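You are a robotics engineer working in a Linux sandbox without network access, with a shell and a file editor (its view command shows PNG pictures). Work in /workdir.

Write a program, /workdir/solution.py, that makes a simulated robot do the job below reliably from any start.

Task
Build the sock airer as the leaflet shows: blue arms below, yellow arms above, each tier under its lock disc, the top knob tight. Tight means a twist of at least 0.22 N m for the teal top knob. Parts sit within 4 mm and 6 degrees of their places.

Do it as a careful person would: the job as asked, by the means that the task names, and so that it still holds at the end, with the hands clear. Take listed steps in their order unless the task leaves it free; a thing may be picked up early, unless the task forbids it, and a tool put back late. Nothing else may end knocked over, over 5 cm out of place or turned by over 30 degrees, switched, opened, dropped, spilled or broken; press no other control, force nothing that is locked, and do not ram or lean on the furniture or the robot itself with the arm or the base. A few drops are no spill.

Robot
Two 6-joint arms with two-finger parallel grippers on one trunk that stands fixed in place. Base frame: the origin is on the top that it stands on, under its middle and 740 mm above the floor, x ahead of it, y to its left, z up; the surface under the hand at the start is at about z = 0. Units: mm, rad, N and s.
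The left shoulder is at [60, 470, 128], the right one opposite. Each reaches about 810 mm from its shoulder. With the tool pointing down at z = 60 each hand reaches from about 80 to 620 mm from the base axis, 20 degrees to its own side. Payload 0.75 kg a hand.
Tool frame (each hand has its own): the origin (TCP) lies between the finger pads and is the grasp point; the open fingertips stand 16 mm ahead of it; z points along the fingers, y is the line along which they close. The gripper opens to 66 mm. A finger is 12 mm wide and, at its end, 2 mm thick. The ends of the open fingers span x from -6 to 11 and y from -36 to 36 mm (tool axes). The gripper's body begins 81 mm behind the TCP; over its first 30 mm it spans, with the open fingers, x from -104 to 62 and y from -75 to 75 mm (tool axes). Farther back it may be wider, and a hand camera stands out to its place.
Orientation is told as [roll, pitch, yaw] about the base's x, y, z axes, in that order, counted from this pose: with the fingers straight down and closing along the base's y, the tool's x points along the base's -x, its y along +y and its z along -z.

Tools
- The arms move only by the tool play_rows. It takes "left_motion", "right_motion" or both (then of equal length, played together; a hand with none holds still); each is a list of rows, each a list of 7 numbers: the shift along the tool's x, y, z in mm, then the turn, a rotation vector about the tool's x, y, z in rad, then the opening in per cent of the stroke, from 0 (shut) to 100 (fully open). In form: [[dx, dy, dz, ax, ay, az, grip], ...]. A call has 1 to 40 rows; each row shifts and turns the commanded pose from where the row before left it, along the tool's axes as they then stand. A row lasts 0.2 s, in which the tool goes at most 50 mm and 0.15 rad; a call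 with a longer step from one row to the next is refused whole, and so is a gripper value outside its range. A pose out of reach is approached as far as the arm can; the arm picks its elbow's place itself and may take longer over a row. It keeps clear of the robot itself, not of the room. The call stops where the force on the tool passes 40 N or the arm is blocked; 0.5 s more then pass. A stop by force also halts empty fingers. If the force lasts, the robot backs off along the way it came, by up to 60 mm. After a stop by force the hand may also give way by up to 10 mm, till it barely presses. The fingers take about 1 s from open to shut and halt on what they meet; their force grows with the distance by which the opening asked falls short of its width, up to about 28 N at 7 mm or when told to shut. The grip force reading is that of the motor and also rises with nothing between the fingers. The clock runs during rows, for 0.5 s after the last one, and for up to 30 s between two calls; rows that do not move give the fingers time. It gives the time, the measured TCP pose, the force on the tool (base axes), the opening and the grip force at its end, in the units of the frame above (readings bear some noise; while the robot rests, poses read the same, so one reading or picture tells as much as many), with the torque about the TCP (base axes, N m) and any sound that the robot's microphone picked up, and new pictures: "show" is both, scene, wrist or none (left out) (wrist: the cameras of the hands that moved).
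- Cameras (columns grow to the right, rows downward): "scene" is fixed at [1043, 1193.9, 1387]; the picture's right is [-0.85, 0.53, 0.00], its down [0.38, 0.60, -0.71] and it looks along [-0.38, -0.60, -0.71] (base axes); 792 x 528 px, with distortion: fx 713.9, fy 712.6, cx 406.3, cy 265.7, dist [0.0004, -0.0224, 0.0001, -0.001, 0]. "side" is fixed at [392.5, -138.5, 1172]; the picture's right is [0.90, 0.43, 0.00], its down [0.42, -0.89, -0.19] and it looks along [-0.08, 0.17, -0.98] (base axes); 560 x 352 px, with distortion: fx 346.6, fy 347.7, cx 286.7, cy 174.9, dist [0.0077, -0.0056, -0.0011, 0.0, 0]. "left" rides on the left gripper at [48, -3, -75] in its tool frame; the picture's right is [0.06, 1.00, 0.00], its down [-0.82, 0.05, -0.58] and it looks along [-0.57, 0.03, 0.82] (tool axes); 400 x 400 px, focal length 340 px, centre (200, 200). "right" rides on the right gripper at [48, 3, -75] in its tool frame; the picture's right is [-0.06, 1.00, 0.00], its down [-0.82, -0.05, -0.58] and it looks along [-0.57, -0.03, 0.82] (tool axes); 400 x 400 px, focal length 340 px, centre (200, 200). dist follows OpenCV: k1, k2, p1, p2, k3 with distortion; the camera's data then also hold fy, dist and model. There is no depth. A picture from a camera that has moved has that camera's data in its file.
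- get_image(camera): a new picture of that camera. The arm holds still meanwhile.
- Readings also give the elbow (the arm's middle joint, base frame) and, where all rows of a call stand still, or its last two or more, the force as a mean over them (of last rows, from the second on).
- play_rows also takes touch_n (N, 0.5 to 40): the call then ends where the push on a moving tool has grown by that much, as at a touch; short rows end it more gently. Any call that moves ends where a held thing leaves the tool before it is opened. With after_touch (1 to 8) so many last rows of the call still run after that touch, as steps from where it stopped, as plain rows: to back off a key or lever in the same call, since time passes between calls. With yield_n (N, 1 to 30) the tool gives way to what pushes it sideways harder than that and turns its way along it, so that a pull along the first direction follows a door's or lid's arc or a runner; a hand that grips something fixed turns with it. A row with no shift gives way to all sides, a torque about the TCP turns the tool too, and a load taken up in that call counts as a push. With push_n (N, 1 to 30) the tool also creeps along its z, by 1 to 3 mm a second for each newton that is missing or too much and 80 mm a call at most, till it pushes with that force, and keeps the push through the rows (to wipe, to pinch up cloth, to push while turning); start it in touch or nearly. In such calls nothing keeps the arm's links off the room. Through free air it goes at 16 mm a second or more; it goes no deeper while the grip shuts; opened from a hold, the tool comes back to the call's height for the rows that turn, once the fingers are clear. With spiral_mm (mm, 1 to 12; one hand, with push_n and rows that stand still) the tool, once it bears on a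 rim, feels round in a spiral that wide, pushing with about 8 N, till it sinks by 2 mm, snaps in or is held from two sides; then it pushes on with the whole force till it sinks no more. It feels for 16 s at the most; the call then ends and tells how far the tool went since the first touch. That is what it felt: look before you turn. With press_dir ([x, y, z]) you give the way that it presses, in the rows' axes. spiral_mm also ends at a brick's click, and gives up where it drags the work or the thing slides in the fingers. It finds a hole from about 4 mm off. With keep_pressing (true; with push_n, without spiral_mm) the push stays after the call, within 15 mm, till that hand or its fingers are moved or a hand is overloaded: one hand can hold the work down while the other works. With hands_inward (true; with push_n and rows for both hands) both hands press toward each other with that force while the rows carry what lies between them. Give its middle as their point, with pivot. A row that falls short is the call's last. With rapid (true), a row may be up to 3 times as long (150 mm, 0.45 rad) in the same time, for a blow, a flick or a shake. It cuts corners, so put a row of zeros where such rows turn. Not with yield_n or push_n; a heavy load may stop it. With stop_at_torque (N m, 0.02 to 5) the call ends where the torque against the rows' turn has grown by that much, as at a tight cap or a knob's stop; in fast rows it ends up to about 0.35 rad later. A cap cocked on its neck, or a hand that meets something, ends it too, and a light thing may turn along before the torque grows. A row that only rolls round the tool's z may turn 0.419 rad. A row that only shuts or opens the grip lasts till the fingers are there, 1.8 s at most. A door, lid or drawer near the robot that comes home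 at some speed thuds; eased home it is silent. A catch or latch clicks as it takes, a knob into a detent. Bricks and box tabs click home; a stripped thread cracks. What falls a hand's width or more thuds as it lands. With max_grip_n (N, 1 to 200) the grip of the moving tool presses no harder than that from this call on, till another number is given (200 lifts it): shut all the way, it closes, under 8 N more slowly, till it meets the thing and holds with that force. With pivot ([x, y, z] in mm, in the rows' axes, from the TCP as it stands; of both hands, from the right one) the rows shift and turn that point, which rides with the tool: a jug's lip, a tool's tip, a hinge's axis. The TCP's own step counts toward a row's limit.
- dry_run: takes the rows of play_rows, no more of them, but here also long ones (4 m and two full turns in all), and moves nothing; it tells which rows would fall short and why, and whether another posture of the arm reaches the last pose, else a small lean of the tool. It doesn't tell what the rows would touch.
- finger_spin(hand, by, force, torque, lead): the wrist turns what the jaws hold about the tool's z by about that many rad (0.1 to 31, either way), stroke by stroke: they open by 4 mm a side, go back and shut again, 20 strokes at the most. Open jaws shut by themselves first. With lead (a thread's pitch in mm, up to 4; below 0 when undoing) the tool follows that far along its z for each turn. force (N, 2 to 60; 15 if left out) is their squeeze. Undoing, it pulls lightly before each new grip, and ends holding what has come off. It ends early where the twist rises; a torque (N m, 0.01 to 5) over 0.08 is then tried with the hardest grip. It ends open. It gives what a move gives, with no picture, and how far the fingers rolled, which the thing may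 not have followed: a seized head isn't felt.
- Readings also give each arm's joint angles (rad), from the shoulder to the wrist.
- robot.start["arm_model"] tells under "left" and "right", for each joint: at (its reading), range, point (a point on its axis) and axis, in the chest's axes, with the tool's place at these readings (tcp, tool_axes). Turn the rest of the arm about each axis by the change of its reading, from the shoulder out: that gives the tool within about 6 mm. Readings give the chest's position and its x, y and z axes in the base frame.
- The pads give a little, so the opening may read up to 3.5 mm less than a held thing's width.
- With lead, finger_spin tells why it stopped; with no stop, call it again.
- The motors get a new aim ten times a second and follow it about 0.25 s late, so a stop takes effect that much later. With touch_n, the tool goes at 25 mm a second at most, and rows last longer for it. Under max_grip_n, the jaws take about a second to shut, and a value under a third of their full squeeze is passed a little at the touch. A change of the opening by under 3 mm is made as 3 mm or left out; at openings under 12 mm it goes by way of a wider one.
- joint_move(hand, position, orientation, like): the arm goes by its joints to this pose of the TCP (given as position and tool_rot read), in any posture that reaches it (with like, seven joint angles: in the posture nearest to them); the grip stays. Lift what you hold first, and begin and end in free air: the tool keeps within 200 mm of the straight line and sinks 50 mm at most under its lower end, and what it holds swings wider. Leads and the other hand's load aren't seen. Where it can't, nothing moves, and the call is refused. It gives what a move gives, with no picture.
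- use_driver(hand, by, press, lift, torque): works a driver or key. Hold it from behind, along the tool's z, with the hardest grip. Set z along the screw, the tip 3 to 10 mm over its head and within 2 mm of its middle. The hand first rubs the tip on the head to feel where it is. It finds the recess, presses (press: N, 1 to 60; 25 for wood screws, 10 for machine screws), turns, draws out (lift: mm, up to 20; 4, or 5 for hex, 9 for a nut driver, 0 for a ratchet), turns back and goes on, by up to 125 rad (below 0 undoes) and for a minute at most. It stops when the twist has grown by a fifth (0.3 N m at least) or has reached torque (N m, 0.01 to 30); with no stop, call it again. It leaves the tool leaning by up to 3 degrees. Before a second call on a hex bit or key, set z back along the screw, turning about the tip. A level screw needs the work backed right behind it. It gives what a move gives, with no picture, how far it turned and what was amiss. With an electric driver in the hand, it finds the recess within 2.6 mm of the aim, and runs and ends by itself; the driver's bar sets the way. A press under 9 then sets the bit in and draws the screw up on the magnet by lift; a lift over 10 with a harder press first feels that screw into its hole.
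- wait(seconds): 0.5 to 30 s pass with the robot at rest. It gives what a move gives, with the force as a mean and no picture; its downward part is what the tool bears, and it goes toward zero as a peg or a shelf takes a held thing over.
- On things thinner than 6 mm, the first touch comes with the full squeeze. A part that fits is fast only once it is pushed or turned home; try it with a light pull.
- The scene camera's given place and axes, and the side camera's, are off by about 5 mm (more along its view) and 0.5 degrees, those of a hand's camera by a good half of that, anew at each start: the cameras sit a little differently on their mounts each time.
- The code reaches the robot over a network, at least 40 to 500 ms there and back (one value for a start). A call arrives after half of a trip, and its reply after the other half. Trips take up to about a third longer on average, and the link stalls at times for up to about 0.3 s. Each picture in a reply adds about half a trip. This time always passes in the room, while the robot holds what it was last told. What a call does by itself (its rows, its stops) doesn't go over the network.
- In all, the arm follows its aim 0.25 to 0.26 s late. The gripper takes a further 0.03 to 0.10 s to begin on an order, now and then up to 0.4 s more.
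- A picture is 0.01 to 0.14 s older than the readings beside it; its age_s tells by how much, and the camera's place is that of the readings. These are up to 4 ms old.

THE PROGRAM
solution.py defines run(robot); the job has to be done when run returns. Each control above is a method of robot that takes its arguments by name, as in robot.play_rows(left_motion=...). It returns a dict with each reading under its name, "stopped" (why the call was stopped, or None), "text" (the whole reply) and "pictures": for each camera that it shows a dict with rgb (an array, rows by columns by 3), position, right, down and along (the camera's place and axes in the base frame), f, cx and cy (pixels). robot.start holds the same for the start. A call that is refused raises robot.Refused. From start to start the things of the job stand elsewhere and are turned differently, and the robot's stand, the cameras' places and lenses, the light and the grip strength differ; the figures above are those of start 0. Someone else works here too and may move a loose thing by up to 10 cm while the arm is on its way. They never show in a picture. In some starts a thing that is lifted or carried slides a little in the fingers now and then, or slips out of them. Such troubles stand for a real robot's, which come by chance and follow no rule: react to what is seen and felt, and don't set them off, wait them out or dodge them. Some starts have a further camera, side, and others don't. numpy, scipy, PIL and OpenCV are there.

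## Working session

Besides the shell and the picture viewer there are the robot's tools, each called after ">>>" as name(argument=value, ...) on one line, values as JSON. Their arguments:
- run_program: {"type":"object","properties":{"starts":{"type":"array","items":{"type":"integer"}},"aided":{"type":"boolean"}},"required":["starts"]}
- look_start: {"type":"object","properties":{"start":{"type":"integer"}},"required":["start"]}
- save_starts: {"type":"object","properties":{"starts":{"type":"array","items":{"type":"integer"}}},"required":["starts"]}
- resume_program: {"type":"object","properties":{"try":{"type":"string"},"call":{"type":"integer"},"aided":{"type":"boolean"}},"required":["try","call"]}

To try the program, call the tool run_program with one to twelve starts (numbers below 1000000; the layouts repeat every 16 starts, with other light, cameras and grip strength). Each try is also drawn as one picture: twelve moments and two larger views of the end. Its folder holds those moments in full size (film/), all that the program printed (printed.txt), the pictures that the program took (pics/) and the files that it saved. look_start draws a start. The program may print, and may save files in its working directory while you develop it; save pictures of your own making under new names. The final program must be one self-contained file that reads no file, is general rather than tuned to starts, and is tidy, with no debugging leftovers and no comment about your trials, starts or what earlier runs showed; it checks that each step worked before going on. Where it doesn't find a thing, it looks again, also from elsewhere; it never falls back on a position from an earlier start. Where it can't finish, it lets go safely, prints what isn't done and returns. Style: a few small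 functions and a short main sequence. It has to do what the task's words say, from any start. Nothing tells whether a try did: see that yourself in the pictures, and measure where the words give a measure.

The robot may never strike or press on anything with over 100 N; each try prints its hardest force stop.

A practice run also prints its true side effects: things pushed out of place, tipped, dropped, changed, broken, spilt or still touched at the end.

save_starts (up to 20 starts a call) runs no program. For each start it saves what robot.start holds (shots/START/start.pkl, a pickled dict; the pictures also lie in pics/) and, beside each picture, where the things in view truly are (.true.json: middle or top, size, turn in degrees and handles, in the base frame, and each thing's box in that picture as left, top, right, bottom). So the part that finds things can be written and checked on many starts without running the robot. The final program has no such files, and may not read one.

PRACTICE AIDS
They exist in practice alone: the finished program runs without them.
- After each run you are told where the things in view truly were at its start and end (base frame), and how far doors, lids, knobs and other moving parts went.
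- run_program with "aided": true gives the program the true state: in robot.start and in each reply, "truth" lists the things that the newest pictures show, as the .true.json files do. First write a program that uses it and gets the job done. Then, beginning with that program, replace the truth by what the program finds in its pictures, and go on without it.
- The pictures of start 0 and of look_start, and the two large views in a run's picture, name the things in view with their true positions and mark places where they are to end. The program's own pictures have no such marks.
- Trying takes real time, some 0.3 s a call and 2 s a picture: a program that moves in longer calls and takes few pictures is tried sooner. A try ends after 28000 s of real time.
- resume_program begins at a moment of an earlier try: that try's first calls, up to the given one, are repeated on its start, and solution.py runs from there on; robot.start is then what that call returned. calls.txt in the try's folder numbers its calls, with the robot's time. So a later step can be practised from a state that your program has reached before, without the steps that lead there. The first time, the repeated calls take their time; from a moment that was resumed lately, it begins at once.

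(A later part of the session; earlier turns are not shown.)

```bash
cd /workdir && cat src/p2_shapes.py && cat src/p5_plan.py
```

```text
# ---------------------------------------------------------------- shapes of the parts

def line(a, b, step=2.5):
    """Points along an edge, each with the edge's direction."""
    a, b = np.array(a, float), np.array(b, float)
    count = max(2, int(norm(b - a) / step))
    share = np.arange(1, count + 1)[:, None] / (count + 1)
    return np.c_[a + share * (b - a), np.tile(unit(b - a), (count, 1))]


def loop(corners, step=2.5):
    return np.vstack([line(corners[i - 1], corners[i], step) for i in range(len(corners))])


def ring(radius, z, count=48):
    a = np.arange(count) * 2 * np.pi / count
    return np.c_[radius * np.cos(a), radius * np.sin(a), np.full(count, z), -np.sin(a), np.cos(a), 0 * a]


def hexagon(flats, z):
    a = (np.arange(6) + 0.5) * SIXTH
    return np.c_[np.cos(a) * flats / 3 ** 0.5, np.sin(a) * flats / 3 ** 0.5, np.full(6, z)]


def hex_bar(flats, z0, z1):
    return np.vstack([line(a, b, 5) for a, b in zip(hexagon(flats, z0), hexagon(flats, z1))])


class Solid:
    """An upright block, or a prism of some radius round an upright line. If drawn, its outline counts as an edge."""

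    def __init__(self, low, high, radius=0.0, sides=4, drawn=False):
        self.middle, self.half = np.add(high, low) / 2, np.subtract(high, low) / 2
        self.radius, self.sides, self.drawn = radius, sides, drawn
        around = ring(1, 0, sides)[:, :3]
        normals = np.vstack([around, Z, -Z])
        inset = np.r_[np.full(sides, radius * (np.cos(np.pi / sides) if sides > 6 else 1)), 0, 0]
        self.faces = np.c_[normals, normals @ self.middle + abs(normals) @ self.half + inset]
        corners = ring(radius, 0, int(8 + radius / 2))[:, :3] if radius else self.half * [[1, 1, 0], [-1, 1, 0], [-1, -1, 0], [1, -1, 0]]
        rim = corners if radius else np.vstack([corners, loop(corners, 14)[:, :3]])
        self.skin = np.vstack([self.middle + rim + z * Z for z in np.linspace(-1, 1, 2 + int(self.half[2] / 12)) * self.half[2]])

    def distance(self, points):
        x, y, z = np.moveaxis(abs(points - self.middle) - self.half, -1, 0)
        side = np.hypot(x.clip(0), y.clip(0)) + np.maximum(x, y).clip(None, 0) - self.radius
        return np.hypot(side.clip(0), z.clip(0)) + np.maximum(side, z).clip(None, 0)

    def hides(self, points, eye):
        room = self.faces[:, 3] - 0.15 - points @ self.faces[:, :3].T
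        rate = (eye - points) @ self.faces[:, :3].T + 1e-9
        return np.where(rate < 0, room / rate, 0).max(-1).clip(0) < np.where(rate > 0, room / rate, 1).min(-1).clip(None, 1)

    def outline(self, eye):
        eye = eye - self.middle
        if self.radius:
            turns = np.arctan2(eye[1], eye[0]) + np.arccos(min(1, self.radius / norm(eye[:2]))) * np.array([1, -1])
            feet = self.middle + spin(2, turns) @ X * self.radius
            return [line(foot - self.half, foot + self.half, 4) for foot in feet]
        edges = []
        for (i, j), (a, b) in itertools.product(((0, 1), (0, 2), (1, 2)), itertools.product((1, -1), repeat=2)):
            if (a * eye[i] > self.half[i]) != (b * eye[j] > self.half[j]):
                corner, along = np.zeros(3), self.half * np.eye(3)[3 - i - j]
                corner[[i, j]] = a * self.half[i], b * self.half[j]
                edges.append(line(self.middle + corner - along, self.middle + corner + along, 0.8 + norm(along) / 35))
        return edges


def drum(radius, z0, z1, drawn=False, sides=32, at=(0, 0)):
    return Solid((*at, z0), (*at, z1), radius, sides, drawn)


class Shape:
    """A part's sharp edges and solids, its colour, the turn after which it looks the same, its width and height at the grip,
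    its bore, and solids that show only from the side."""

    def __init__(self, edges, solids, colour=None, period=0.0, width=0.0, grip=0.0, bore=0.0, flanks=()):
        self.edges, self.solids, self.colour, self.period = edges, solids, colour, period
        self.width, self.grip, self.bore, self.flanks = width, grip, bore, list(flanks)
        self.skin = np.vstack([solid.skin for solid in solids])
        self.top, self.size = self.skin[:, 2].max(), norm(self.skin[:, :2], axis=1).max()

    def outline(self, eye):
        """Its edges as seen from the eye; of a shape without sharp edges, only those against the background."""
        drawn = [solid for solid in self.solids if solid.drawn] + self.flanks * int(unit(eye - self.solids[0].middle)[2] < 0.5)
        edges = np.vstack(self.edges + [edge for solid in drawn for edge in solid.outline(eye)])
        return edges if self.edges else edges[~self.hides(edges[:, :3] + 40 * unit(edges[:, :3] - eye), eye)]

    def distance(self, points):
        return np.min([solid.distance(points) for solid in self.solids], 0)

    def hides(self, points, eye):
        """Which points it hides from the eye."""
        rise = (eye - points)[..., 2:]
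        passes = [norm((points + (eye - points) * ((z - points[..., 2:]) / rise).clip(0))[..., :2], axis=-1) for z in (0, self.top)]
        return np.any([solid.hides(points, eye) for solid in self.solids], 0) & (np.max(passes, 0) >= self.bore)


def arm_shape(length, colour):
    """An arm, from the middle of its tab's root: the bar, the tab, and the row of pegs."""
    solids = [Solid((-5.8, -4.85, -1.9), (length - 5.8, 4.85, 9.8), drawn=True), Solid((-5.8, -4, -20.5), (5.8, 4, -1), drawn=True),
              Solid((26, -3.5, -44), (length - 12, 3.5, -6))]
    pegs = [Solid((x - 3.6, -5, -43.5), (x + 3.6, 5, -26)) for x in range(34, length, 46)]
    return Shape([], solids, colour, 2 * np.pi, 9, 4.5, flanks=pegs)


def pole_shape(body, hexed, tip):
    solids = [drum(13, 0, body), drum(6.6, body, hexed - 2, sides=6), drum(4, hexed - 2, hexed + tip - 0.5, tip > 0)]
    edges = [ring(13, body, 48), hex_bar(13.9, body, hexed - 3.5), loop(hexagon(13.9, hexed - 3.5), 1.5), loop(hexagon(10.8, hexed), 1.0)]
    return Shape(edges + [ring(3.1, hexed + tip, 24)] * (tip > 0), solids, None, SIXTH, 13.3, hexed - 18, flanks=solids[:1])


SLOT = np.array([[12.9, -4.05, 24], [24.8, -4.05, 24], [24.8, 4.05, 24], [12.9, 4.05, 24]])
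FOOT = Shape([ring(90, 18, 160), ring(14.2, 34, 48), hex_bar(13.3, 34, 56), loop(hexagon(10.8, 62), 0.9)],
             [drum(90, 0, 18), drum(15, 22, 33), drum(6.5, 30, 60, sides=6)], 'pale', SIXTH, 13.3, 45)
DISH = Shape([ring(100, 14, 140), ring(16.5, 30, 48)], [drum(100, 0, 13.5), drum(16.4, 0, 30)], 'teal', 0, 41, 16, 15.5)
LONG_POLE, SHORT_POLE = pole_shape(115, 189, 0), pole_shape(87, 131, 12)
HUB = Shape([ring(28.7, 24), loop(hexagon(14.2, 24)), np.vstack([loop(SLOT @ spin(2, k * SIXTH).T) for k in range(6)])],
            [drum(28.7, 0, 24, True)], 'pale', SIXTH, 57.4, 12)
DISC = Shape([ring(28.6, 10, 64), ring(9.9, 10, 32)], [drum(29, 0, 9.5, True)], 'pale', 0, 56.3, 0)
KNOB = Shape([ring(16.2, 19, 64), ring(16.4, 5, 64)], [drum(16.3, 5, 19, True), drum(10, 0, 5)], 'teal', 0, 32, 10)
BLUE_ARM, YELLOW_ARM = arm_shape(144, 'blue'), arm_shape(98, 'yellow')
FINGERTIP = Shape([line((-2, 0, 16.5), (8.2, 0, 16.5), 0.7), line((-2, 0, 16.5), (-16.1, 4.1, -20), 2), line((8.2, 1.5, 16.5), (11.2, 8.6, 1.5), 1)],
                  [drum(1, 0, 1)])
HOLDER = Shape([loop(np.array([[65, 35, 16], [-65, 35, 16], [-65, -35, 16], [65, -35, 16]]))], [Solid((-65, -35, 0), (65, 35, 16))], 'wood', np.pi)
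PLINTH = drum(116, 0, 85)
UNSEEN = Shape([], [Solid((-150, -650, 0), (600, 650, 205))])
ROOM = Shape([], [Solid((-900, -900, -50), (900, 900, 0)), drum(48, 0, 130), Solid((-400, -330, 0), (-125, 330, 110)),
                  Solid((-400, -330, 0), (-175, 330, 220)), Solid((-400, -330, 0), (-220, 330, 330))]
             + [drum(31, z - 40, z + 40, at=(17 - 0.28 * z, 0)) for z in range(160, 700, 80)]
             + [drum(radius, 0, top, at=(60, y)) for y in (470, -470) for radius, top in ((115, 25), (75, 170))])

# ---------------------------------------------------------------- finding room to move

FINGER_BALLS = np.array([[2.5, 1, 13, 3], [8.5, 1, 13, 3], [1, 4, 3, 5], [9, 4, 3, 5], [-2, 8, -10, 7], [11, 8, -10, 7],
                         [-6, 14, -27, 11], [12, 14, -27, 11], [-10, 19, -50, 15], [20, 19, -50, 15]], float)
BODY_BALLS = np.array([[x, y, -95, 23] for x in (-14, 12) for y in (-56, -28, 0, 28, 56)]
                      + [[44, 0, -90, 20], [-50, 0, -118, 20], [-86, 0, -114, 33], [0, 0, -140, 48], [0, 0, -195, 45]], float)
CHANCE = np.random.default_rng(0)


def tool_turn(yaw, lean):
    """The tool pointing down with its x along this yaw, and its body leaning away from its x."""
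    return spin(2, yaw + np.pi) @ spin(1, lean) @ DOWN


def clearance(hand, postures, opening, skip=(), load=True):
    """How far the arm, its gripper and what it holds stay from everything else, for each posture."""
    elbow, wrist, T, _ = hand.links.chain(postures)
    balls = np.vstack([(FINGER_BALLS + [0, opening / 2, 0, 0]) * [1, side, 1, 1] for side in (1, -1)] + [BODY_BALLS])
    allowed = (PLINTH.distance(apply(hand.as_read(postures), balls[:, :3])) - balls[:, 3]).min(1)
    if hand.held and load:
        balls = np.vstack([balls, np.pad(apply(hand.held.local(), hand.held.shape.skin), ((0, 0), (0, 1)))])
    forearm = np.moveaxis(np.linspace(elbow, wrist, 6)[:-1], 0, 1)
    points = np.concatenate([apply(T, balls[:, :3]), forearm], 1)
    radii = np.broadcast_to(np.r_[balls[:, 3], np.full(5, 42)], points.shape[:2])
    room = np.full(points.shape[:2], 40.0)
    for thing in hand.belief.things + hand.belief.fixtures:
        if thing is not hand.held and thing not in skip:
            local, skin = apply(inv(thing.pose()), points), thing.shape.skin
            close = (np.maximum(local - skin.max(0), skin.min(0) - local).max(-1) < radii + 40)
            room[close] = np.minimum(room[close], thing.shape.distance(local[close]) - radii[close])
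    return np.minimum(room.min(1), allowed)


def between_postures(a, b, step):
    return np.linspace(a, b, 2 + int(norm((b - a) * JOINT_WEIGHT) / step))


def route(hand, goal):
    """Postures that lead to the goal in straight joint moves, well clear of everything, or None."""
    links = hand.links
    ends = np.array([links.inverse(hand.pose()), goal])
    opening = max(hand.width, hand.opening)
    tight = clearance(hand, ends, opening)

    def free(postures, wanted):
        away = norm((postures[:, None] - ends) * JOINT_WEIGHT, axis=2)
        return clearance(hand, postures, opening) > np.minimum(wanted, (tight + 0.12 * away).min(1)) - 2

    if free(between_postures(*ends, 20), 22).all():
        return ends[1:]
    for count, wanted in ((150, 22), (600, 22), (600, 17), (900, 12)):
        share = CHANCE.uniform(-0.4, 1.4, (count, 1)).clip(0, 1)
        shake = CHANCE.normal(size=(count, 6)) * [0.25, 0.3, 0.3, 0.2, 0.25, 0.5] * CHANCE.uniform(0.15, 1.2, (count, 1))
        shake[:, 4] -= shake[:, 1] + shake[:, 2]
        vias = ends[0] + share * (ends[1] - ends[0]) + shake
        vias = vias[(links.margin(vias) > 0.05) & (links.forward(vias)[:, 2, 2] < -0.4)]
        nodes = np.vstack([ends, vias[free(vias, wanted)]])
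        cost, sound = norm((nodes[:, None] - nodes) * JOINT_WEIGHT, axis=2) + 80, set()
        for _ in range(count * 2):
            _, before = dijkstra(cost, indices=1, return_predecessors=True)
            path = [0]
            while path[-1] > 1 or path == [0]:
                path.append(before[path[-1]])
            if path[-1] < 0:
                break
            for a, b in zip(path, path[1:]):
                if (a, b) not in sound and not free(between_postures(nodes[a], nodes[b], 20), wanted).all():
                    cost[a, b] = cost[b, a] = np.inf
                    break
                sound.add((a, b))
            else:
                return nodes[path[1:]]
    return None


def travel(hand, T):
    """Takes the tool to a pose through free air."""
    if not hand.other.parked:
        park(hand.other)
    hand.parked = False
    vias = route(hand, hand.links.inverse(T))
    if vias is None:
        raise Trouble('no free way for the %s hand' % hand.side)
    for via in vias:
        start = hand.links.inverse(hand.pose())
        count = 2 + int(max(norm((via - start) * JOINT_WEIGHT) / 40, abs(via - start).max() / 0.1))
        share = (1 - np.cos(np.linspace(0, np.pi, count + 1)[1:, None])) / 2
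        if hand.follow(hand.links.forward(start + share * (via - start))) not in (None, 'out of reach'):
            raise Trouble('the %s hand met something' % hand.side)


def park(hand):
    hand.other.parked, was = True, hand.other.parked
    travel(hand, pose(hand.links.shoulder + [250, 0, 170], DOWN))
    if not hand.aim_known:
        hand.jump(hand.pose())
    hand.parked, hand.other.parked = True, was


def strain(hand, poses, opening, least, **options):
    """A cost for standing at each pose: it grows near the arm's limits and near things, and is infinite beyond them."""
    postures = hand.links.inverse(poses)
    margin = hand.links.margin(postures)
    cost, ok = np.full(len(poses), np.inf), (margin > 0.03) & (poses[:, 2, 2] < -0.55)
    if ok.any():
        room = clearance(hand, postures[ok], opening, **options)
        cost[ok] = np.where(room > least, 2 * np.exp(-margin[ok] / 0.12) + np.exp(-(room - least) / 5), np.inf)
    return cost


def look_at(hand, point, far, slant=0.0, heading=None):
    """A picture of a point from this far and about this slant from above, the camera on the side of the heading."""
    yaw, lean = (a.ravel() for a in np.meshgrid(np.arange(24) * 15 * DEG, np.arange(-30, 50, 7.5) * DEG))
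    poses, mount = np.tile(np.eye(4), (len(yaw), 1, 1)), hand.camera.local()
    poses[:, :3, :3] = tool_turn(yaw, lean)
    sight = mount[:3, :3] @ unit(np.array([0, -0.12, 1]))
    poses[:, :3, 3] = point - poses[:, :3, :3] @ (mount[:3, 3] + far * sight)
    hand.opening = 0 if hand.held else 66
    cost = strain(hand, poses, 66, 25) + 4 * abs(np.arccos(-(poses[:, :3, :3] @ sight)[:, 2]) - slant)
    if heading is None:
        cost += norm((hand.links.inverse(poses) - hand.motors) * JOINT_WEIGHT, axis=1) / 400
    else:
        cost += abs(wrap(yaw - heading))
    if np.isinf(cost.min()):
        raise Trouble('no place to look from')
    travel(hand, poses[cost.argmin()])
    return hand.look()
```

```bash
cd /workdir && ls runs/037_start67 | head -50; grep -n 'yellow' runs/037_start67/notes.txt | head -60
```

```text
calls.txt
ck0056.pkl
ck0152.pkl
ck0182.pkl
ck0213.pkl
ck0243.pkl
ck0271.pkl
ck0299.pkl
ck0327.pkl
ck0354.pkl
ck0381.pkl
ck0407.pkl
ck0437.pkl
ck0463.pkl
ck0490.pkl
ck0520.pkl
ck0548.pkl
film
film.png
notes.txt
pics
printed.txt
rec.pkl
solution.py
v0006_left.jpg
v0009_left.jpg
v0012_left.jpg
v0014_left.jpg
v0016_left.jpg
v0019_left.jpg
v0022_right.jpg
v0025_right.jpg
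v0028_right.jpg
v0030_right.jpg
v0032_right.jpg
v0035_right.jpg
v0037_right.jpg
v0039_right.jpg
v0042_left.jpg
v0045_right.jpg
v0048_left.jpg
v0050_left.jpg
v0052_left.jpg
v0054_left.jpg
v0056_left.jpg
v0059_right.jpg
v0062_left.jpg
v0064_left.jpg
v0069_left.jpg
v0080_left.jpg
18:[12] see left yellow arm(1.00,70,1.9mm,1.9d)
19:[12] see left yellow arm(0.99,72,1.3mm,1.6d)
21:[14] see left yellow arm(0.94,65,1.5mm,0.2d) yellow arm(0.94,33,1.5mm,0.2d)
23:[16] see left yellow arm(0.86,72,1.3mm,1.9d)
24:[16] see left yellow arm(1.00,93,0.7mm,0.9d)
25:[16] see left yellow arm(0.93,72,0.4mm,0.8d)
26:[16] see left yellow arm(1.00,71,0.9mm,1.2d)
27:[19] see left !foot(1.00,18,2.4mm,0.2d) lock disc(1.00,21,2.2mm,0.2d) knob(0.80,61,2.1mm,0.2d) yellow arm(1.00,79,1.9mm,0.2d)
70:[42] see left foot(1.00,21,1.9mm,0.2d) lock disc(1.00,91,1.6mm,0.2d) knob(1.00,45,1.5mm,0.2d) yellow arm(0.92,51,1.1mm,0.3d) yellow arm(0.82,72,1.2mm,0.1d) dish(0.74,31,1.6mm,0.2d)
75:[48] see left yellow arm(0.96,73,0.5mm,0.1d) yellow arm(0.96,77,0.4mm,0.1d) yellow arm(0.99,79,0.9mm,0.4d) yellow arm(0.92,83,0.9mm,0.2d)
76:[50] see left lock disc(0.98,44,0.4mm,0.1d) yellow arm(0.96,69,0.5mm,0.1d) yellow arm(0.97,73,0.4mm,0.1d) yellow arm(0.94,81,0.4mm,0.1d) yellow arm(0.97,75,0.2mm,0.2d) yellow arm(0.90,81,0.4mm,0.2d)
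77:[52] see left lock disc(0.88,74,0.6mm,0.1d) yellow arm(0.97,61,0.5mm,0.1d) yellow arm(0.96,67,0.5mm,0.1d) yellow arm(0.96,74,0.5mm,0.1d) yellow arm(0.96,79,0.4mm,0.1d) yellow arm(0.96,70,0.5mm,0.1d) yellow arm(0.96,85,0.5mm,0.1d)
78:[54] see left lock disc(1.00,28,0.4mm,0.1d) knob(0.81,75,0.3mm,0.1d) yellow arm(1.00,55,0.5mm,0.1d) yellow arm(0.97,62,0.5mm,0.1d) yellow arm(0.94,70,0.4mm,0.1d) yellow arm(0.96,77,0.4mm,0.1d) yellow arm(0.95,66,0.4mm,0.1d) yellow arm(0.96,79,0.3mm,0.1d)
79:[56] see left lock disc(0.88,44,1.0mm,0.2d) knob(0.89,62,0.9mm,0.2d) hub(0.96,46,1.6mm,0.2d) yellow arm(1.00,53,0.9mm,0.2d) yellow arm(1.00,54,0.9mm,0.2d) yellow arm(0.94,65,0.9mm,0.2d) yellow arm(0.96,67,0.8mm,0.2d) yellow arm(0.95,60,0.9mm,0.2d) yellow arm(0.97,73,0.8mm,0.2d) pole holder(0.97,36,0.8mm,0.2d)
570:[490] PLAN yellow arm left 2.0670262918512456 [ 7.4   0.   13.39] 29.99999999999999 [ 0.87 -0.    0.5 ]
571:[494] see left yellow arm(0.99,88,0.7mm,0.2d)
573:[496] see left yellow arm(1.00,76,0.5mm,0.1d)
578:[501] see left yellow arm(0.97,40,0.2mm,0.2d)
579:[501] HOLD yellow arm [0.21 0.02 0.1 ] [-0.03  0.01  0.19]
581:[506] see left yellow arm(1.00,40,0.2mm,0.0d)
582:[506] HOLD yellow arm [ 0.14 -0.04  0.06] [-0.01  0.03 -0.01]
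596:[517] see left yellow arm(0.90,39,0.1mm,0.1d)
597:[517] HOLD yellow arm [-0.03 -0.03 -0.03] [-0.01  0.06  0.01]
598:[517] SEATED yellow arm -0.8396753572753255 0
599:[520] see left yellow arm(0.98,72,1.2mm,0.8d) hub(0.76,67,0.7mm,0.3d) short pole(0.80,89,0.9mm,0.1d)
600:[520] RESULT yellow arm [ 0.53 -0.03  0.04] [-0.    0.6  -0.24]
602:[520] PLAN yellow arm left 1.731595685371643 [ 5.99  0.   11.76] 40.00000000000001 [ 0.77 -0.    0.64]
603:[523] see left yellow arm(0.92,108,1.5mm,0.2d)
605:[525] see left yellow arm(0.92,90,0.4mm,0.1d)
611:[531] see left yellow arm(0.93,47,0.3mm,0.3d)
612:[531] HOLD yellow arm [-0.19  0.05 -0.16] [-0.19 -0.    0.22]
614:[535] see left yellow arm(0.98,48,0.5mm,0.2d)
615:[535] HOLD yellow arm [0.37 0.01 0.28] [-0.04 -0.23 -0.04]
628:[545] see left yellow arm(0.93,37,1.0mm,0.1d)
629:[545] HOLD yellow arm [ 0.83 -0.01  0.6 ] [-0.06 -0.01  0.04]
630:[545] SEATED yellow arm 0.4486945664884274 0
631:[548] see left yellow arm(0.96,87,2.0mm,0.6d) hub(0.67,67,2.0mm,0.1d) short pole(0.96,88,1.9mm,0.1d)
632:[548] RESULT yellow arm [-0.08  0.06 -0.02] [-0.01  0.43  0.15]
634:[548] PLAN yellow arm left 2.563352157466747 [4.88 0.   9.92] 50.0 [ 0.64 -0.    0.77]
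635:[551] see left yellow arm(0.91,111,1.3mm,0.2d)
637:[553] see left yellow arm(0.96,108,0.2mm,0.1d)
642:[558] see left yellow arm(0.92,65,0.6mm,0.2d)
643:[558] HOLD yellow arm [-0.46 -0.04 -0.44] [0.04 0.09 0.17]
645:[561] see left yellow arm(0.97,63,0.5mm,0.5d)
646:[561] HOLD yellow arm [ 0.4  -0.01  0.32] [-0.06 -0.5  -0.12]
664:[575] see left yellow arm(0.97,63,0.3mm,0.9d)
665:[575] HOLD yellow arm [-0.   -0.   -0.07] [-0.03 -0.86  0.04]
684:[590] see left yellow arm(0.98,49,2.6mm,9.3d)
685:[590] HOLD yellow arm [-0.39  0.02 -0.33] [-0.01  9.28 -0.01]
701:[604] TROUBLE the yellow arm is not where it was put
703:[606] GONE yellow arm [379.63  36.6   44.  ]
705:[609] see right !yellow arm(0.16,85,0.0mm,0.0d)
706:[609] see right !yellow arm(0.32,83,0.0mm,0.0d)
707:[612] see right yellow arm(0.69,29,1.7mm,0.2d) yellow arm(0.72,27,1.5mm,0.2d) dish(0.86,43,0.7mm,0.2d) blue arm(0.76,62,0.7mm,0.4d)
708:[612] see right !yellow arm(0.25,78,0.0mm,0.0d)
709:[612] see right !yellow arm(0.46,83,0.0mm,0.0d)
710:[614] see right yellow arm(0.69,29,0.6mm,0.1d) yellow arm(0.50,21,0.6mm,0.1d) dish(0.94,33,0.4mm,0.1d) blue arm(0.70,58,0.5mm,0.1d)
711:[614] see right !yellow arm(0.28,86,0.0mm,0.0d)
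712:[614] see right !yellow arm(0.31,83,0.0mm,0.0d)
720:[624] see left yellow arm(0.85,87,2.5mm,0.2d)
```

```bash
cd /workdir && sed -n 600,704p runs/037_start67/notes.txt | cut -c1-200; cat dev/ex12.py; cat dev/dbg.py | head -120
```

```text
[520] RESULT yellow arm [ 0.53 -0.03  0.04] [-0.    0.6  -0.24]
[520] CHECKPOINT
[520] PLAN yellow arm left 1.731595685371643 [ 5.99  0.   11.76] 40.00000000000001 [ 0.77 -0.    0.64]
[523] see left yellow arm(0.92,108,1.5mm,0.2d)
[524]       reach 0 1.5 [-0.67  0.11  1.01]
[525] see left yellow arm(0.92,90,0.4mm,0.1d)
[526]       reach 0 1.5 [-0.41 -0.03 -1.33]
[527]       reach 0 1.3 [-0.03  0.65  1.23]
[528]       reach 1 1.3 [-0.95  0.04 -0.01]
[528] at grasp left t 1166.7 [196.27 284.51  61.64] err [-0.9   0.09  0.03] [-0.27  0.11  0.18] F [0.2 0.2 1. ] T [0.08 0.08 0.03] w 24.3
[530] lifted left t 1170.0 [196.31 284.5  106.88]  F [ 0.  -0.9 -2.8] T [-0.11 -0.06 -0.04] w 8.9
[531] see left yellow arm(0.93,47,0.3mm,0.3d)
[531] HOLD yellow arm [-0.19  0.05 -0.16] [-0.19 -0.    0.22]
[531] peek [-60. -50.   0.] 0.8214285714285714
[535] see left yellow arm(0.98,48,0.5mm,0.2d)
[535] HOLD yellow arm [0.37 0.01 0.28] [-0.04 -0.23 -0.04]
[535] see left hub(0.77,100,0.4mm,0.3d)
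[535] see left short pole(0.82,84,0.2mm,0.1d)
[538]       reach 0 4 [ 0.52  0.69 -2.75]
[538]    stage 35.5 [ 0.52  0.69 -2.75]
[539]       reach 0 4 [ 0.26  0.63 -0.98]
[539]    stage 29.5 [ 0.26  0.63 -0.98]
[540]       reach 0 0.7 [ 0.35  0.19 -0.32]
[540]    stage 24.0 [ 0.35  0.19 -0.32]
[541]    stage 15.7 [-0.33  0.76  0.6 ] [ 3.1 -4.1  2.1]
[542]    stage 7.7 [-0.32  0.54  0.88] [ 2.6 -4.9  2.6]
[543]    stage -0.3 [-0.54 -0.06  1.66] [ 3.8 -5.3  3.1]
[544]    stage -3.0 [0.48 0.03 3.86] [ 2.9 -4.2  4.7]
[545] see left yellow arm(0.93,37,1.0mm,0.1d)
[545] HOLD yellow arm [ 0.83 -0.01  0.6 ] [-0.06 -0.01  0.04]
[545] SEATED yellow arm 0.4486945664884274 0
[548] see left yellow arm(0.96,87,2.0mm,0.6d) hub(0.67,67,2.0mm,0.1d) short pole(0.96,88,1.9mm,0.1d)
[548] RESULT yellow arm [-0.08  0.06 -0.02] [-0.01  0.43  0.15]
[548] CHECKPOINT
[548] PLAN yellow arm left 2.563352157466747 [4.88 0.   9.92] 50.0 [ 0.64 -0.    0.77]
[551] see left yellow arm(0.91,111,1.3mm,0.2d)
[552]       reach 0 1.5 [ 0.01 -0.65 -0.93]
[553] see left yellow arm(0.96,108,0.2mm,0.1d)
[554]       reach 0 1.5 [-0.66 -0.03  0.01]
[555]       reach 0 1.3 [-0.27  0.24 -0.16]
[555] at grasp left t 1212.0 [324.07 320.59  59.69] err [-0.24  0.23 -0.19] [0.08 0.25 0.02] F [-0.1  0.1  0.1] T [0.11 0.03 0.05] w 23.8
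[557] lifted left t 1215.4 [323.67 320.11 104.39]  F [ 0.1 -1.9 -2.7] T [-0.13  0.   -0.03] w 8.9
[558] see left yellow arm(0.92,65,0.6mm,0.2d)
[558] HOLD yellow arm [-0.46 -0.04 -0.44] [0.04 0.09 0.17]
[558] peek [20. 10.  0.] 0.5714285714285714
[561] see left yellow arm(0.97,63,0.5mm,0.5d)
[561] HOLD yellow arm [ 0.4  -0.01  0.32] [-0.06 -0.5  -0.12]
[561] see left hub(0.67,69,1.2mm,0.1d)
[561] see left hub(0.62,64,1.5mm,0.2d)
[561] see left short pole(0.85,60,0.5mm,0.2d)
[563]       reach 0 4 [1.86 1.49 0.18]
[563]    stage 35.5 [1.86 1.49 0.18]
[564]       reach 0 4 [ 0.24  0.46 -0.92]
[564]    stage 29.5 [ 0.24  0.46 -0.92]
[565]       reach 0 0.7 [-0.37 -0.65 -1.88]
[566]       reach 1 0.7 [-0.19  0.67 -0.71]
[566]    stage 24.0 [-0.19  0.67 -0.71]
[567]    stage 15.3 [-0.08 -0.34  1.07] [ 1.  -8.3  2.8]
[568]    stage 7.3 [ 0.2  -0.83  0.86] [-0.3 -8.   2.6]
[569]    stage -0.7 [0.11 0.71 6.8 ] [ 0.4 -5.3  5.1]
[570]    WRIGGLE 0.1 [1.12 0.71 4.62] [0.5 4.5 0.8]
[571]    WRIGGLE -1.3 [1.16 0.24 5.69] [0.3 4.1 2.4]
[572]    WRIGGLE -1.6 [1.1  0.64 5.99] [0.5 4.1 1.9]
[573] peek [20. 10.  0.] 0.5595238095238095
[575] see left yellow arm(0.97,63,0.3mm,0.9d)
[575] HOLD yellow arm [-0.   -0.   -0.07] [-0.03 -0.86  0.04]
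[575] see left hub(0.64,69,1.8mm,0.4d)
[575] see left hub(0.62,64,1.6mm,0.6d)
[575] see left short pole(0.87,51,0.3mm,0.2d)
[577]       reach 0 4 [-0.17  0.12  0.51]
[577]    stage 35.5 [-0.17  0.12  0.51]
[578]       reach 0 4 [0.77 0.39 0.81]
[578]    stage 29.5 [0.77 0.39 0.81]
[579]       reach 0 0.7 [-0.75 -0.05 -1.66]
[580]       reach 1 0.7 [ 0.35  0.33 -1.66]
[580]    stage 24.0 [ 0.35  0.33 -1.66]
[581]    stage 14.3 [-0.48 -0.39 -0.55] [-0.2 -6.8  3.2]
[582]    stage 5.8 [-0.31 -0.01  1.38] [ 0.8 -3.7  1. ]
[583]    stage -3.0 [0.13 1.72 9.83] [-0.4 -5.9  6.8]
[584]    WRIGGLE 0.8 [0.65 0.85 4.38] [0.3 4.3 0.4]
[585]    stage -3.0 [ 1.94 -0.33  7.41] [-0.8 -5.2 11.9]
[586]    WRIGGLE -1.6 [ 0.87 -0.3   6.18] [0.8 3.  2.3]
[587]    WRIGGLE -1.4 [1.13 0.07 5.91] [0.2 4.7 2.7]
[588] peek [20. 10. 20.] 0.6547619047619048
[590] see left yellow arm(0.98,49,2.6mm,9.3d)
[590] HOLD yellow arm [-0.39  0.02 -0.33] [-0.01  9.28 -0.01]
[590] see left !hub(0.26,79,0.0mm,0.0d)
[590] see left !hub(0.37,67,0.0mm,0.0d)
[590] see left !short pole(0.17,79,0.0mm,0.0d)
[590] TROUBLE the hub is not where it was
[590]    truth [('airer foo', [222.0, 1.0, 31.0], 180.0, 0), ('teal drip', [223.0, 2.0, 37.0], -24.0, 0), ('long aire', [222.0, 2.0, 129.0], -179.0, 0), ('white hub', [222.0, 2.0, 161.0], -119.0, 0), 
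[593]    >> ['heard: thud, thud']
[595]       reach 0 1.5 [19.68 13.86  0.29]
[596]       reach 1 1.5 [19.14 12.97  0.4 ]
[597]       reach 2 1.5 [17.27 12.28  1.35]
[598]       reach 3 1.5 [16.71 11.13  0.81]
[599]       reach 4 1.5 [13.78  8.55  4.85]
[600]       reach 5 1.5 [15.06  8.57  4.41]
[601] set down left t 1319.9 [377.6   30.5   74.87] err [20.09 12.58 20.08] [-0.58  0.6   3.28] F [ 4.   9.6 15.5] T [-0.07  0.42 -0.43] w 10.3
[604] see left
[604] see left
[604] TROUBLE the yellow arm is not where it was put
[604]    truth [('airer foo', [222.0, 1.0, 31.0], 180.0, 0), ('teal drip', [222.0, 1.0, 37.0], -21.0, 0), ('long aire', [222.0, 2.0, 129.0], -179.0, 0), ('white hub', [222.0, 1.0, 161.0], -119.0, 0), 
[606] GONE yellow arm [379.63  36.6   44.  ]
[609] see right dish(0.97,41,1.0mm,0.1d) blue arm(0.85,20,0.9mm,1.6d)

def run(robot):
    robot=Recorder(robot); t0=time.process_time()
    try:
        if CK: hands,kit,done=restore(CK,robot)
        else:
            hands=two_hands(robot)
            kit = {shape: [Thing(hands[0].belief, name, shape, np.eye(4), spread(0, 0)) for _ in range(count)] for name, shape, count in KIT}
            survey(hands,kit); done=-1; checkpoint((hands,kit,done))
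        if done<0 and LAST>=0:
            prepare(hands,kit); done=0; checkpoint((hands,kit,done)); tshow('foot')
        for s in leaflet(hands,kit):
            if done>=LAST: break
            if s[0].parent is s[1]: continue
            persist(mount,hands,*s); done+=1; checkpoint((hands,kit,done))
        note('DONE')
    except Trouble as e: print(e); note('FAILED',e)
    withdraw(hands)
    note('cpu',time.process_time()-t0)

# ---- development hooks
import pickle, os, time, zlib
np.set_printoptions(precision=2, suppress=True, linewidth=200)
DBG = {'n': 0, 'dir': '.', 'robot': None}
def note(*a):
    with open(os.path.join(DBG['dir'], 'notes.txt'), 'a') as f: print('[%d]' % (DBG['robot'].n if DBG['robot'] else 0), *a, file=f)
class Recorder:
    def __init__(s, robot):
        s.r = robot; s.start = robot.start; s.Refused = robot.Refused; s.n = 0; s.truth = robot.start.get('truth'); DBG['robot'] = s
        s.dump(('start', {}, robot.start))
    def dump(s, item):
        if isinstance(s.r, Replay): return
        with open('rec.pkl', 'ab') as f: pickle.dump(item, f)
    def __getattr__(s, name):
        if name.startswith('__'): raise AttributeError(name)
        def call(**kw):
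            try: r = getattr(s.r, name)(**kw)
            except s.Refused as e:
                s.dump((name, kw, 'REFUSED ' + str(e))); note('REFUSED', name, e); raise
            s.n += 1; s.dump((name, kw, r)); s.truth = r.get('truth', s.truth)
            extra = [l for l in r['text'].split('\n') if not l.startswith(('time_s', 'left_', 'right_', 'chest', 'taken', 'stops so far')) and 'joints allow' not in l]
            if extra: note('   >>', extra)
            return r
        return call
def records(path):
    out = []
    with open(path, 'rb') as f:
        while True:
            try: out.append(pickle.load(f))
            except EOFError: return out
class Replay:
    class Refused(Exception): pass
    def __init__(s, path): s.L = records(path); s.start = s.L[0][2]; s.i = 0
    def __getattr__(s, name):
        if name.startswith('__'): raise AttributeError(name)
        def call(**kw):
            s.i += 1
            if s.i >= len(s.L) or s.L[s.i][0] != name: raise SystemExit('replay ends at %d: %s' % (s.i, name))
            r = s.L[s.i][2]
            if isinstance(r, str): raise s.Refused(r)
            return r
        return call
def overlay(v, things, k=2):
    im = cv2.resize(v.rgb[..., ::-1], None, fx=k, fy=k, interpolation=cv2.INTER_CUBIC)
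    for b, c in things:
        for u in v.outline(b)[1]: cv2.circle(im, tuple(np.round(((u + 0.5) * k - 0.5) * 16).astype(int)), 13, c, -1, cv2.LINE_AA, 4)
    return im
_see = View.see
def see(v, things, *a, **k):
    things = list(things); before = [inv(v.camera.pose()) @ t.pose() for t in things]
    seen = _see(v, things, *a, **k)
    note('see', v.camera.name, *['%s%s(%.2f,%d,%.1fmm,%.1fd)' % ('' if t in seen else '!', t.name, *getattr(t, 'score', (0, 0)), gap(b, inv(v.camera.pose()) @ t.pose())[0], gap(b, inv(v.camera.pose()) @ t.pose())[1] / DEG) for t, b in zip(things, before) if getattr(t, 'score', (0, 0))[1] > 0])
    v.shown = getattr(v, 'shown', {}); v.shown.update({t: (0, 0, 255) if t in seen else (255, 0, 255) for t in things})
    v.tag = getattr(v, 'tag', DBG['robot'].n if DBG['robot'] else 0)
    cv2.imwrite(os.path.join(DBG['dir'], 'v%04d_%s.jpg' % (v.tag, v.camera.name)), overlay(v, v.shown.items()), [1, 85])
    return seen
View.see = see
def show(h, tag='', T=None):
    P = h.pose(); e = ''
    if T is not None: e = 'err %s %s' % (P[:3, 3] - T[:3, 3], turn_of(P @ inv(T)) / DEG)
    note(tag, h.side, 't', h.reply['time_s'], P[:3, 3], e, 'F', h.force, 'T', h.torque, 'w', h.width)
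def truth(name=None):
    return [t for t in DBG['robot'].truth or [] if name is None or name in t['name']]
def tshow(name):
    note('   truth', [(t['name'][:9], t['centre'], t['yaw'], t['tilt']) for t in truth(name)])
def down(yaw, tilt=0.):
    return pose(turn=yaw * Z)[:3, :3] @ pose(turn=-tilt * Y)[:3, :3] @ DOWN
import io
def _named(): return {k: v for k, v in globals().items() if isinstance(v, (Shape, type)) and k[0] != '_'}
def checkpoint(state):
    names = {id(v): k for k, v in _named().items()}
    class P(pickle.Pickler):
        def persistent_id(s, o): return 'robot' if o is DBG['robot'] else names.get(id(o))
    with open(os.path.join(DBG['dir'], 'ck%04d.pkl' % DBG['robot'].n), 'wb') as f: P(f).dump((DBG['robot'].n, state))
    note('CHECKPOINT')
def restore(path, robot=None):
    class U(pickle.Unpickler):
        def persistent_load(s, k): return robot if k == 'robot' else globals()[k]
    n, state = U(open(path, 'rb')).load()
    if robot is not None: robot.n = n
    return state
SLIP = {}; _luck = {'rng': None, 'left': None}
_play = Hand.play
def play(h, aims, **o):
    """development only: lets the held part go after a random carried distance"""
    if not h.held or h.opening > 0 or not SLIP: _luck['left'] = None; return _play(h, aims, **o)
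    if _luck['rng'] is None: _luck['rng'] = np.random.default_rng(int(abs(h.belief.things[0].place()[0]) * 1000) + SLIP.get('seed', 0))
    if _luck['left'] is None: _luck['left'] = _luck['rng'].uniform(*SLIP.get('range', (30, 260))) if _luck['rng'].random() < SLIP.get(h.held.name, 0) * (h.held.failures < SLIP.get('again', 1)) else 1e9
    last = h.aim
    for k, a in enumerate(aims):
        _luck['left'] -= norm(a[:3, 3] - last[:3, 3]); last = a
        if _luck['left'] < 0:
            rows = h.rows(aims[:k + 1])[-38:] if k < 30 else None
            if rows is None: _luck['left'] = 1; break
            rows[-1][6] = min(100, (h.width + 14) / .66); rows += [[0.] * 6 + [rows[-1][6]]] * 2
            h.robot.play_rows(**{h.side + '_motion': rows})
            h.read(h.robot.play_rows(**{h.side + '_motion': [[0.] * 6 + [min(100, (h.width + 14) / .66) if h.width > 20 else 0.]] * 2})); h.aim_known = False
            note('EVENT slipped', h.held.name, h.pose()[:3, 3]); _luck['left'] = 1e9
            raise Trouble('the %s has slipped out' % h.held.name)
    return _play(h, aims, **o)
Hand.play = play
```

```bash
cd /workdir && cat src/p3_world.py
```

```text
# ---------------------------------------------------------------- what is known of the world

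class Belief:
    """One Gaussian over the errors of the arms and cameras and the poses of all things."""

    def __init__(self):
        self.mean, self.cov, self.things, self.fixtures = np.zeros(0), np.zeros((0, 0)), [], []

    def add(self, spread):
        start = len(self.mean)
        self.mean, self.cov = np.pad(self.mean, (0, len(spread))), np.pad(self.cov, (0, len(spread)))
        index = np.arange(start, len(self.mean))
        self.forget(index, spread)
        return index

    def forget(self, index, spread):
        self.mean[index] = self.cov[index] = self.cov[:, index] = 0
        self.cov[index, index] = np.square(spread)

    def blur(self, index, spread, keep=1.0):
        self.mean[index] *= keep
        self.cov[index] *= keep
        self.cov[:, index] *= keep
        self.cov[index, index] += np.square(spread)

    def state(self):
        return self.mean.copy(), self.cov.copy()

    def go_back(self, state):
        self.mean, self.cov = (a.copy() for a in state)

    def near(self, a, b, reach):
        """The things that, seen from above, come within reach of the line from a to b."""
        way = (b - a)[:2]
        places = np.array([thing.place()[:2] for thing in self.things]).reshape(-1, 2) - a[:2]
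        far = norm(places - np.outer(np.clip(places @ way / (way @ way + 1e-9), 0, 1), way), axis=1)
        return [thing for thing, off in zip(self.things, far) if off < reach + thing.shape.size + 30]


class Fixture:
    """Something that only stands in the way."""

    def __init__(self, shape, T=np.eye(4)):
        self.shape, self.pose = shape, T.copy


def clear_of(mask, pixels):
    """Which pixels lie in the picture and outside the mask."""
    ok = ((pixels > 2) & (pixels < np.array(mask.shape[::-1]) - 3)).all(-1)
    ok[ok] = ~mask[pixels[ok][:, 1].astype(int), pixels[ok][:, 0].astype(int)]
    return ok


def spread(mm, degrees):
    return np.r_[np.broadcast_to(mm, 3), np.broadcast_to(degrees, 3) * DEG]


class Thing:
    """A rigid thing that stands in the room or rides on a parent (a hand or another thing)."""

    def __init__(self, belief, name, shape, local, doubt, parent=None):
        self.belief, self.name, self.shape, self.parent, self.base = belief, name, shape, parent, local
        self.index, self.vote, self.score, self.failures = belief.add(doubt), 0.0, (0, 0), 0
        self.hold, self.homes, self.rest, self.strokes = np.eye(4), [], None, []

    def local(self):
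        error = self.belief.mean[self.index]
        return self.base @ pose(error[:3], error[3:])

    def pose(self):
        return self.parent.pose() @ self.local() if self.parent else self.local()

    def place(self):
        return self.pose()[:3, 3]

    def entries(self):
        """Carries a small shift and turn in the thing's own axes over to its entries of the belief."""
        turn = self.belief.mean[self.index[3:]]
        return block_diag(pose(turn=turn)[:3, :3], pose(turn=turn / 2)[:3, :3])

    def suppose(self, T):
        """Sets the belief's mean so that the thing is at T."""
        error = inv(self.base) @ self.local() @ inv(self.pose()) @ T
        self.belief.mean[self.index] = np.r_[error[:3, 3], turn_of(error)]

    def slope(self):
        """How the belief's entries shift and turn this thing."""
        T, J = self.pose(), np.zeros((6, len(self.belief.mean)))
        if self.parent:
            J = lever(T[:3, 3] - self.parent.pose()[:3, 3]) @ self.parent.slope()
        J[:, self.index] += both(T) @ self.entries().T
        return J

    def put(self, local, doubt, parent=None, about=np.eye(4)):
        self.base, self.parent = local, parent
        self.belief.forget(self.index, 0)
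        self.loosen(doubt, about)

    def loosen(self, doubt, about=np.eye(4)):
        """Adds doubt, given in the axes of a pose in the thing's own frame."""
        shifts = self.entries() @ lever(-about[:3, 3]) @ both(about) * doubt
        self.belief.cov[np.ix_(self.index, self.index)] += shifts @ shifts.T


class Camera(Thing):
    """A hand's camera."""

    def __init__(self, hand, picture):
        mount = inv(hand.aim) @ axes_pose(picture['position'], picture['right'], picture['down'], picture['along'])
        super().__init__(hand.belief, hand.side, None, mount, spread([2, 2, 3.2], 0.35), hand)
        self.focal, self.centre, self.size = picture['f'], np.array([picture['cx'], picture['cy']]) - 0.5, picture['rgb'].shape[:2]
        self.tints = []

    def project(self, points, eye):
        local = (points - eye[..., None, :3, 3]) @ eye[..., :3, :3]
        return local[..., :2] / np.maximum(local[..., 2:], 1) * self.focal + self.centre

    def cover(self, bodies, margin=11):
        """The mask of convex bodies that are given by points in the tool's frame."""
        mask = np.zeros(self.size, np.uint8)
        for points in bodies:
            cv2.fillConvexPoly(mask, cv2.convexHull(self.project(points, self.local()).clip(-9e3, 9e3).astype(np.int32)), 1)
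        return cv2.dilate(mask, np.ones((margin, margin))) > 0


class View:
    """A hand camera's picture, and the fitting of the things' edges to it."""

    def __init__(self, picture, camera, mask):
        self.camera, self.belief, self.rgb, self.mask = camera, camera.belief, picture['rgb'], mask
        self.image = cv2.GaussianBlur(self.rgb.astype(np.float32), (0, 0), 0.7)
        self.project, self.borders = camera.project, {}

    def border(self, shape):
        """How much an edge counts at each pixel: that of a rounded shape lies where its colour ends, not at shading within it."""
        if shape not in self.borders:
            self.borders[shape] = np.ones(self.mask.shape, np.float32)
            if not shape.edges:
                own, block = (cv2.blur(likeness(self, shape.colour), (3, 3)) > 0.3).astype(np.float32), np.ones((7, 7))
                self.borders[shape] = 0.5 + 0.5 * cv2.dilate(own, block) - cv2.erode(own, block)
        return self.borders[shape]

    def sample(self, pixels, image=None):
        pixels = pixels.astype(np.float32)
        return cv2.remap(self.image if image is None else image, pixels[..., 0], pixels[..., 1], cv2.INTER_LINEAR,
                         borderMode=cv2.BORDER_REPLICATE)

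    def outline(self, thing, T=None):
        """The thing's visible edge points: in its own frame, as pixels, and their normals in the picture."""
        eye, T = self.camera.pose(), thing.pose() if T is None else T
        edges = thing.shape.outline(apply(inv(T), eye[:3, 3]))
        edges = edges[clear_of(self.mask, self.project(apply(T, edges[:, :3]), eye))]
        for other in self.belief.near(T[:3, 3], eye[:3, 3], thing.shape.size):
            back = inv(T if other is thing else other.pose())
            edges = edges[~other.shape.hides(apply(back @ T, edges[:, :3]), apply(back, eye[:3, 3]))]
        edges = edges[np.unique(self.project(apply(T, edges[:, :3]), eye) // 2.5 @ [1, 1000], return_index=True)[1]]
        points = apply(T, edges[:, :3])
        pixels = self.project(points, eye)
        along = unit(self.project(points + 0.1 * edges[:, 3:] @ T[:3, :3].T, eye) - pixels)
        return edges[:, :3], pixels, np.c_[along[:, 1], -along[:, 0]]

    def edges(self, shape, pixels, normals, reach):
        """How far along its normal each point lies from an edge in the picture, and how clear that edge is."""
        steps = np.arange(-reach - 1, reach + 1.01, 0.5)
        across = pixels[:, None] + steps[:, None] * normals[:, None]
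        profile = sum(self.sample(across + side * normals[:, None, ::-1] * [-1, 1]) for side in (-1, 0, 1)) / 3
        profile = 2.5 * profile - 1.5 * profile.mean(-1, keepdims=True)
        slope, steps = norm(profile[:, 2:] - profile[:, :-2], axis=2), steps[2:-2]
        before, middle, after = slope[:, :-2], slope[:, 1:-1], slope[:, 2:]
        peaks = ((middle >= before) & (middle > after)) * self.sample(across[:, 2:-2], self.border(shape))
        score = peaks * np.sqrt(middle) * np.exp(-0.5 * (steps / reach) ** 2)
        best = np.arange(len(pixels)), score.argmax(1)
        bend = np.minimum(before[best] - 2 * middle[best] + after[best], -1e-6)
        offset = steps[best[1]] + 0.25 * np.clip((before[best] - after[best]) / bend, -1, 1)
        return offset, np.clip((middle[best] - 3) / 8, 0, 1) * (score[best] > 0)

    def match(self, thing):
        """The share of the thing's visible edge points that lie on edges of the picture, and their number."""
        local, pixels, normals = self.outline(thing)
        if len(pixels) < 8:
            return 0.0, len(pixels)
        offset, clear = self.edges(thing.shape, pixels, normals, 3)
        offset = offset * np.sign(((pixels - pixels.mean(0)) * normals).sum(1))
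        offset = offset - np.clip(np.median(offset), -0.7, 0.7)
        scale = self.camera.focal / norm(apply(thing.pose(), local) - self.camera.place(), axis=1)
        tinted = np.mean(self.sample(pixels[:, None], self.border(thing.shape)) > 0.6)
        return np.mean((abs(offset) < 0.6 + 0.3 * scale) * clear) * min(1, 0.3 + 2 * tinted), len(pixels)

    def evidence(self, thing, local, targets, normals, clear, width):
        """Normal equations that pull a thing's edge points onto their targets."""
        eye, T = self.camera.pose(), thing.pose()
        points = apply(T, local)
        pixels = self.project(points, eye)
        miss = ((targets - pixels) * normals).sum(1)
        rate = np.stack([((self.project(points + 0.01 * axis, eye) - pixels) * normals).sum(1) * 100 for axis in (X, Y, Z)], 1)
        swell = np.sign(((pixels - pixels.mean(0)) * normals).sum(1)) * (0.2 + 0.2 * norm(rate, axis=1))
        rate = np.c_[rate, np.cross(points - points.mean(0), rate), swell]
        weight = clear / (1 + (miss / width) ** 2) ** 2 / 0.7 ** 2
        firm, pull = rate.T @ (rate * weight[:, None]), rate.T @ (weight * miss)
        sight = points.mean(0) - eye[:3, 3]
        along, far = np.outer(unit(sight), unit(sight)), (norm(sight) / 150) ** 2
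        floor = np.diag(np.r_[spread(0.15, 0.2), 1] ** 2)
        floor[:3, :3] += along * (0.7 * far) ** 2
        floor[3:6, 3:6] += (np.eye(3) - along) * (0.9 * DEG * far) ** 2
        soften = inv(np.eye(7) + firm @ floor)[:6]
        J = lever(points.mean(0) - T[:3, 3]) @ thing.slope() - lever(points.mean(0) - eye[:3, 3]) @ self.camera.slope()
        return J.T @ soften @ firm[:, :6] @ J, J.T @ soften @ pull

    def fit(self, things, prior, reaches, first=()):
        """Moves the belief's mean to where the things fit the picture; returns the information gained."""
        belief, firm = self.belief, np.zeros_like(self.belief.cov)
        for reach in reaches:
            pairs, first = list(first), ()
            for thing in things if not pairs else ():
                local, pixels, normals = self.outline(thing)
                if len(local) >= 8:
                    offset, clear = self.edges(thing.shape, pixels, normals, reach)
                    pairs.append((thing, local, pixels + offset[:, None] * normals, normals, clear, 0.35 * reach))
            for _ in range(2 if pairs else 0):
                firm, pull = (sum(part) for part in zip(*[self.evidence(*pair) for pair in pairs]))
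                pull = pull + firm @ (belief.mean - prior)
                belief.mean = prior + belief.cov @ np.linalg.solve(np.eye(len(prior)) + firm @ belief.cov, pull)
        return firm

    def doubt(self, thing):
        """How unsure the thing's place in the picture is (pixels), and poses that cover the doubt about its turn and distance."""
        eye, T = self.camera.pose(), thing.pose()
        J = both(T).T @ (thing.slope() - lever(T[:3, 3] - eye[:3, 3]) @ self.camera.slope())
        cov, eye = J @ self.belief.cov @ J.T, inv(T) @ eye
        middle = thing.shape.outline(eye[:3, 3])[:, :3].mean(0)
        sight, place = middle - eye[:3, 3], lever(middle)[:3] @ cov @ lever(middle)[:3].T
        pixels = np.sqrt(np.linalg.eigvalsh(eye[:3, :2].T @ place @ eye[:3, :2])[-1]) * self.camera.focal / norm(sight)
        variances, axes = np.linalg.eigh(cov[3:, 3:])
        spans, step = np.minimum(2.5 * np.sqrt(variances), np.where(abs(axes[2]) > 0.7, min(thing.shape.period, SIXTH) / 2, 1)), 5 * DEG
        spans = np.r_[spans, 2.5 / np.sqrt(sight @ inv(place) @ sight)]
        while np.prod(2 * (spans // step) + 1) > 200:
            step *= 1.1
        grid = np.array(list(itertools.product(*[np.arange(-n, n + 1) for n in spans // step])))
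        pivot = cov[:3, 3:] @ inv(cov[3:, 3:]) if thing.parent else skew(middle)
        return pixels, [(steps, T @ pose(pivot @ turn + steps[3] * step * sight, turn)) for steps, turn in zip(grid, grid[:, :3] @ axes.T * step)]

    def guesses(self, thing, within):
        """The best poses for the thing within its doubt, each with its edge points and their targets."""
        pixels_off, poses = self.doubt(thing)
        span = min(3 * pixels_off, within)
        step = max(1.5, span / 20)
        blurred = cv2.GaussianBlur(self.image, (0, 0), 0.6 * step)
        slopes = [cv2.Sobel(blurred, -1, *d) * (step / 12) * (self.border(thing.shape) * ~self.mask)[..., None] for d in ((1, 0), (0, 1))]
        grid = np.arange(-(span // step), span // step + 1) * step
        shifts, found = np.stack(np.meshgrid(grid, grid), -1).reshape(-1, 2), []
        for steps, T in poses:
            local, pixels, normals = (a[::1 + len(a) // 200] for a in self.outline(thing, T))
            if len(local) < 8:
                continue
            gx, gy = (self.sample(pixels + shifts[:, None], slope) for slope in slopes)
            on, off = gx * normals[:, :1] + gy * normals[:, 1:], gx * normals[:, 1:] - gy * normals[:, :1]
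            score = (norm(on, axis=2).clip(0, 8) - norm(off, axis=2).clip(0, 8)).mean(1)
            score *= np.exp(-0.02 * (norm(shifts, axis=1) / pixels_off) ** 2)
            found += [(score[i], np.r_[shifts[i] / step, 1.3 * steps], T, local, pixels + shifts[i], normals) for i in np.argsort(-score)[:12]]
        kept = []
        for guess in sorted(found, key=lambda g: -g[0]):
            if len(kept) < 2 + len(poses) ** 0.4 and all(norm(guess[1] - other[1]) > 2.5 for other in kept):
                kept.append(guess)
        return [(T, [(thing, local, targets, normals, np.ones(len(local)), 1e3)]) for _, _, T, local, targets, normals in kept]

    def see(self, things, least=0.45, within=60):
        """Updates the belief with each of the things that the picture shows; returns those."""
        belief, seen = self.belief, []
        for thing in things:
            thing.score = 0, 0
            if len(self.outline(thing)[0]) < 20:
                continue
            prior, tries = belief.mean.copy(), []
            starts = [((3,), thing.pose(), ())] + [((22, 12), thing.pose(), ())] * (not thing.shape.edges)
            for reaches, T, guess in starts + [((3,), *guess) for guess in self.guesses(thing, within)]:
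                belief.mean = prior.copy()
                thing.suppose(T)
                firm = self.fit([thing], prior, (*reaches, 4, 3, 2, 2), guess)
                change = belief.mean - prior
                surprise = change @ np.linalg.solve(belief.cov + 1e-12 * np.eye(len(prior)), change)
                share, count = self.match(thing)
                tries.append((share - 0.003 * surprise, count, belief.mean, firm))
            score, count, mean, firm = max(tries, key=lambda t: t[0] * min(1, t[1] / 30))
            belief.mean = prior
            thing.score = score, count
            if score >= least and count >= 20:
                cov = np.linalg.solve(np.eye(len(prior)) + belief.cov @ firm, belief.cov)
                belief.mean, belief.cov = mean, (cov + cov.T) / 2
                seen.append(thing)
        return seen
```

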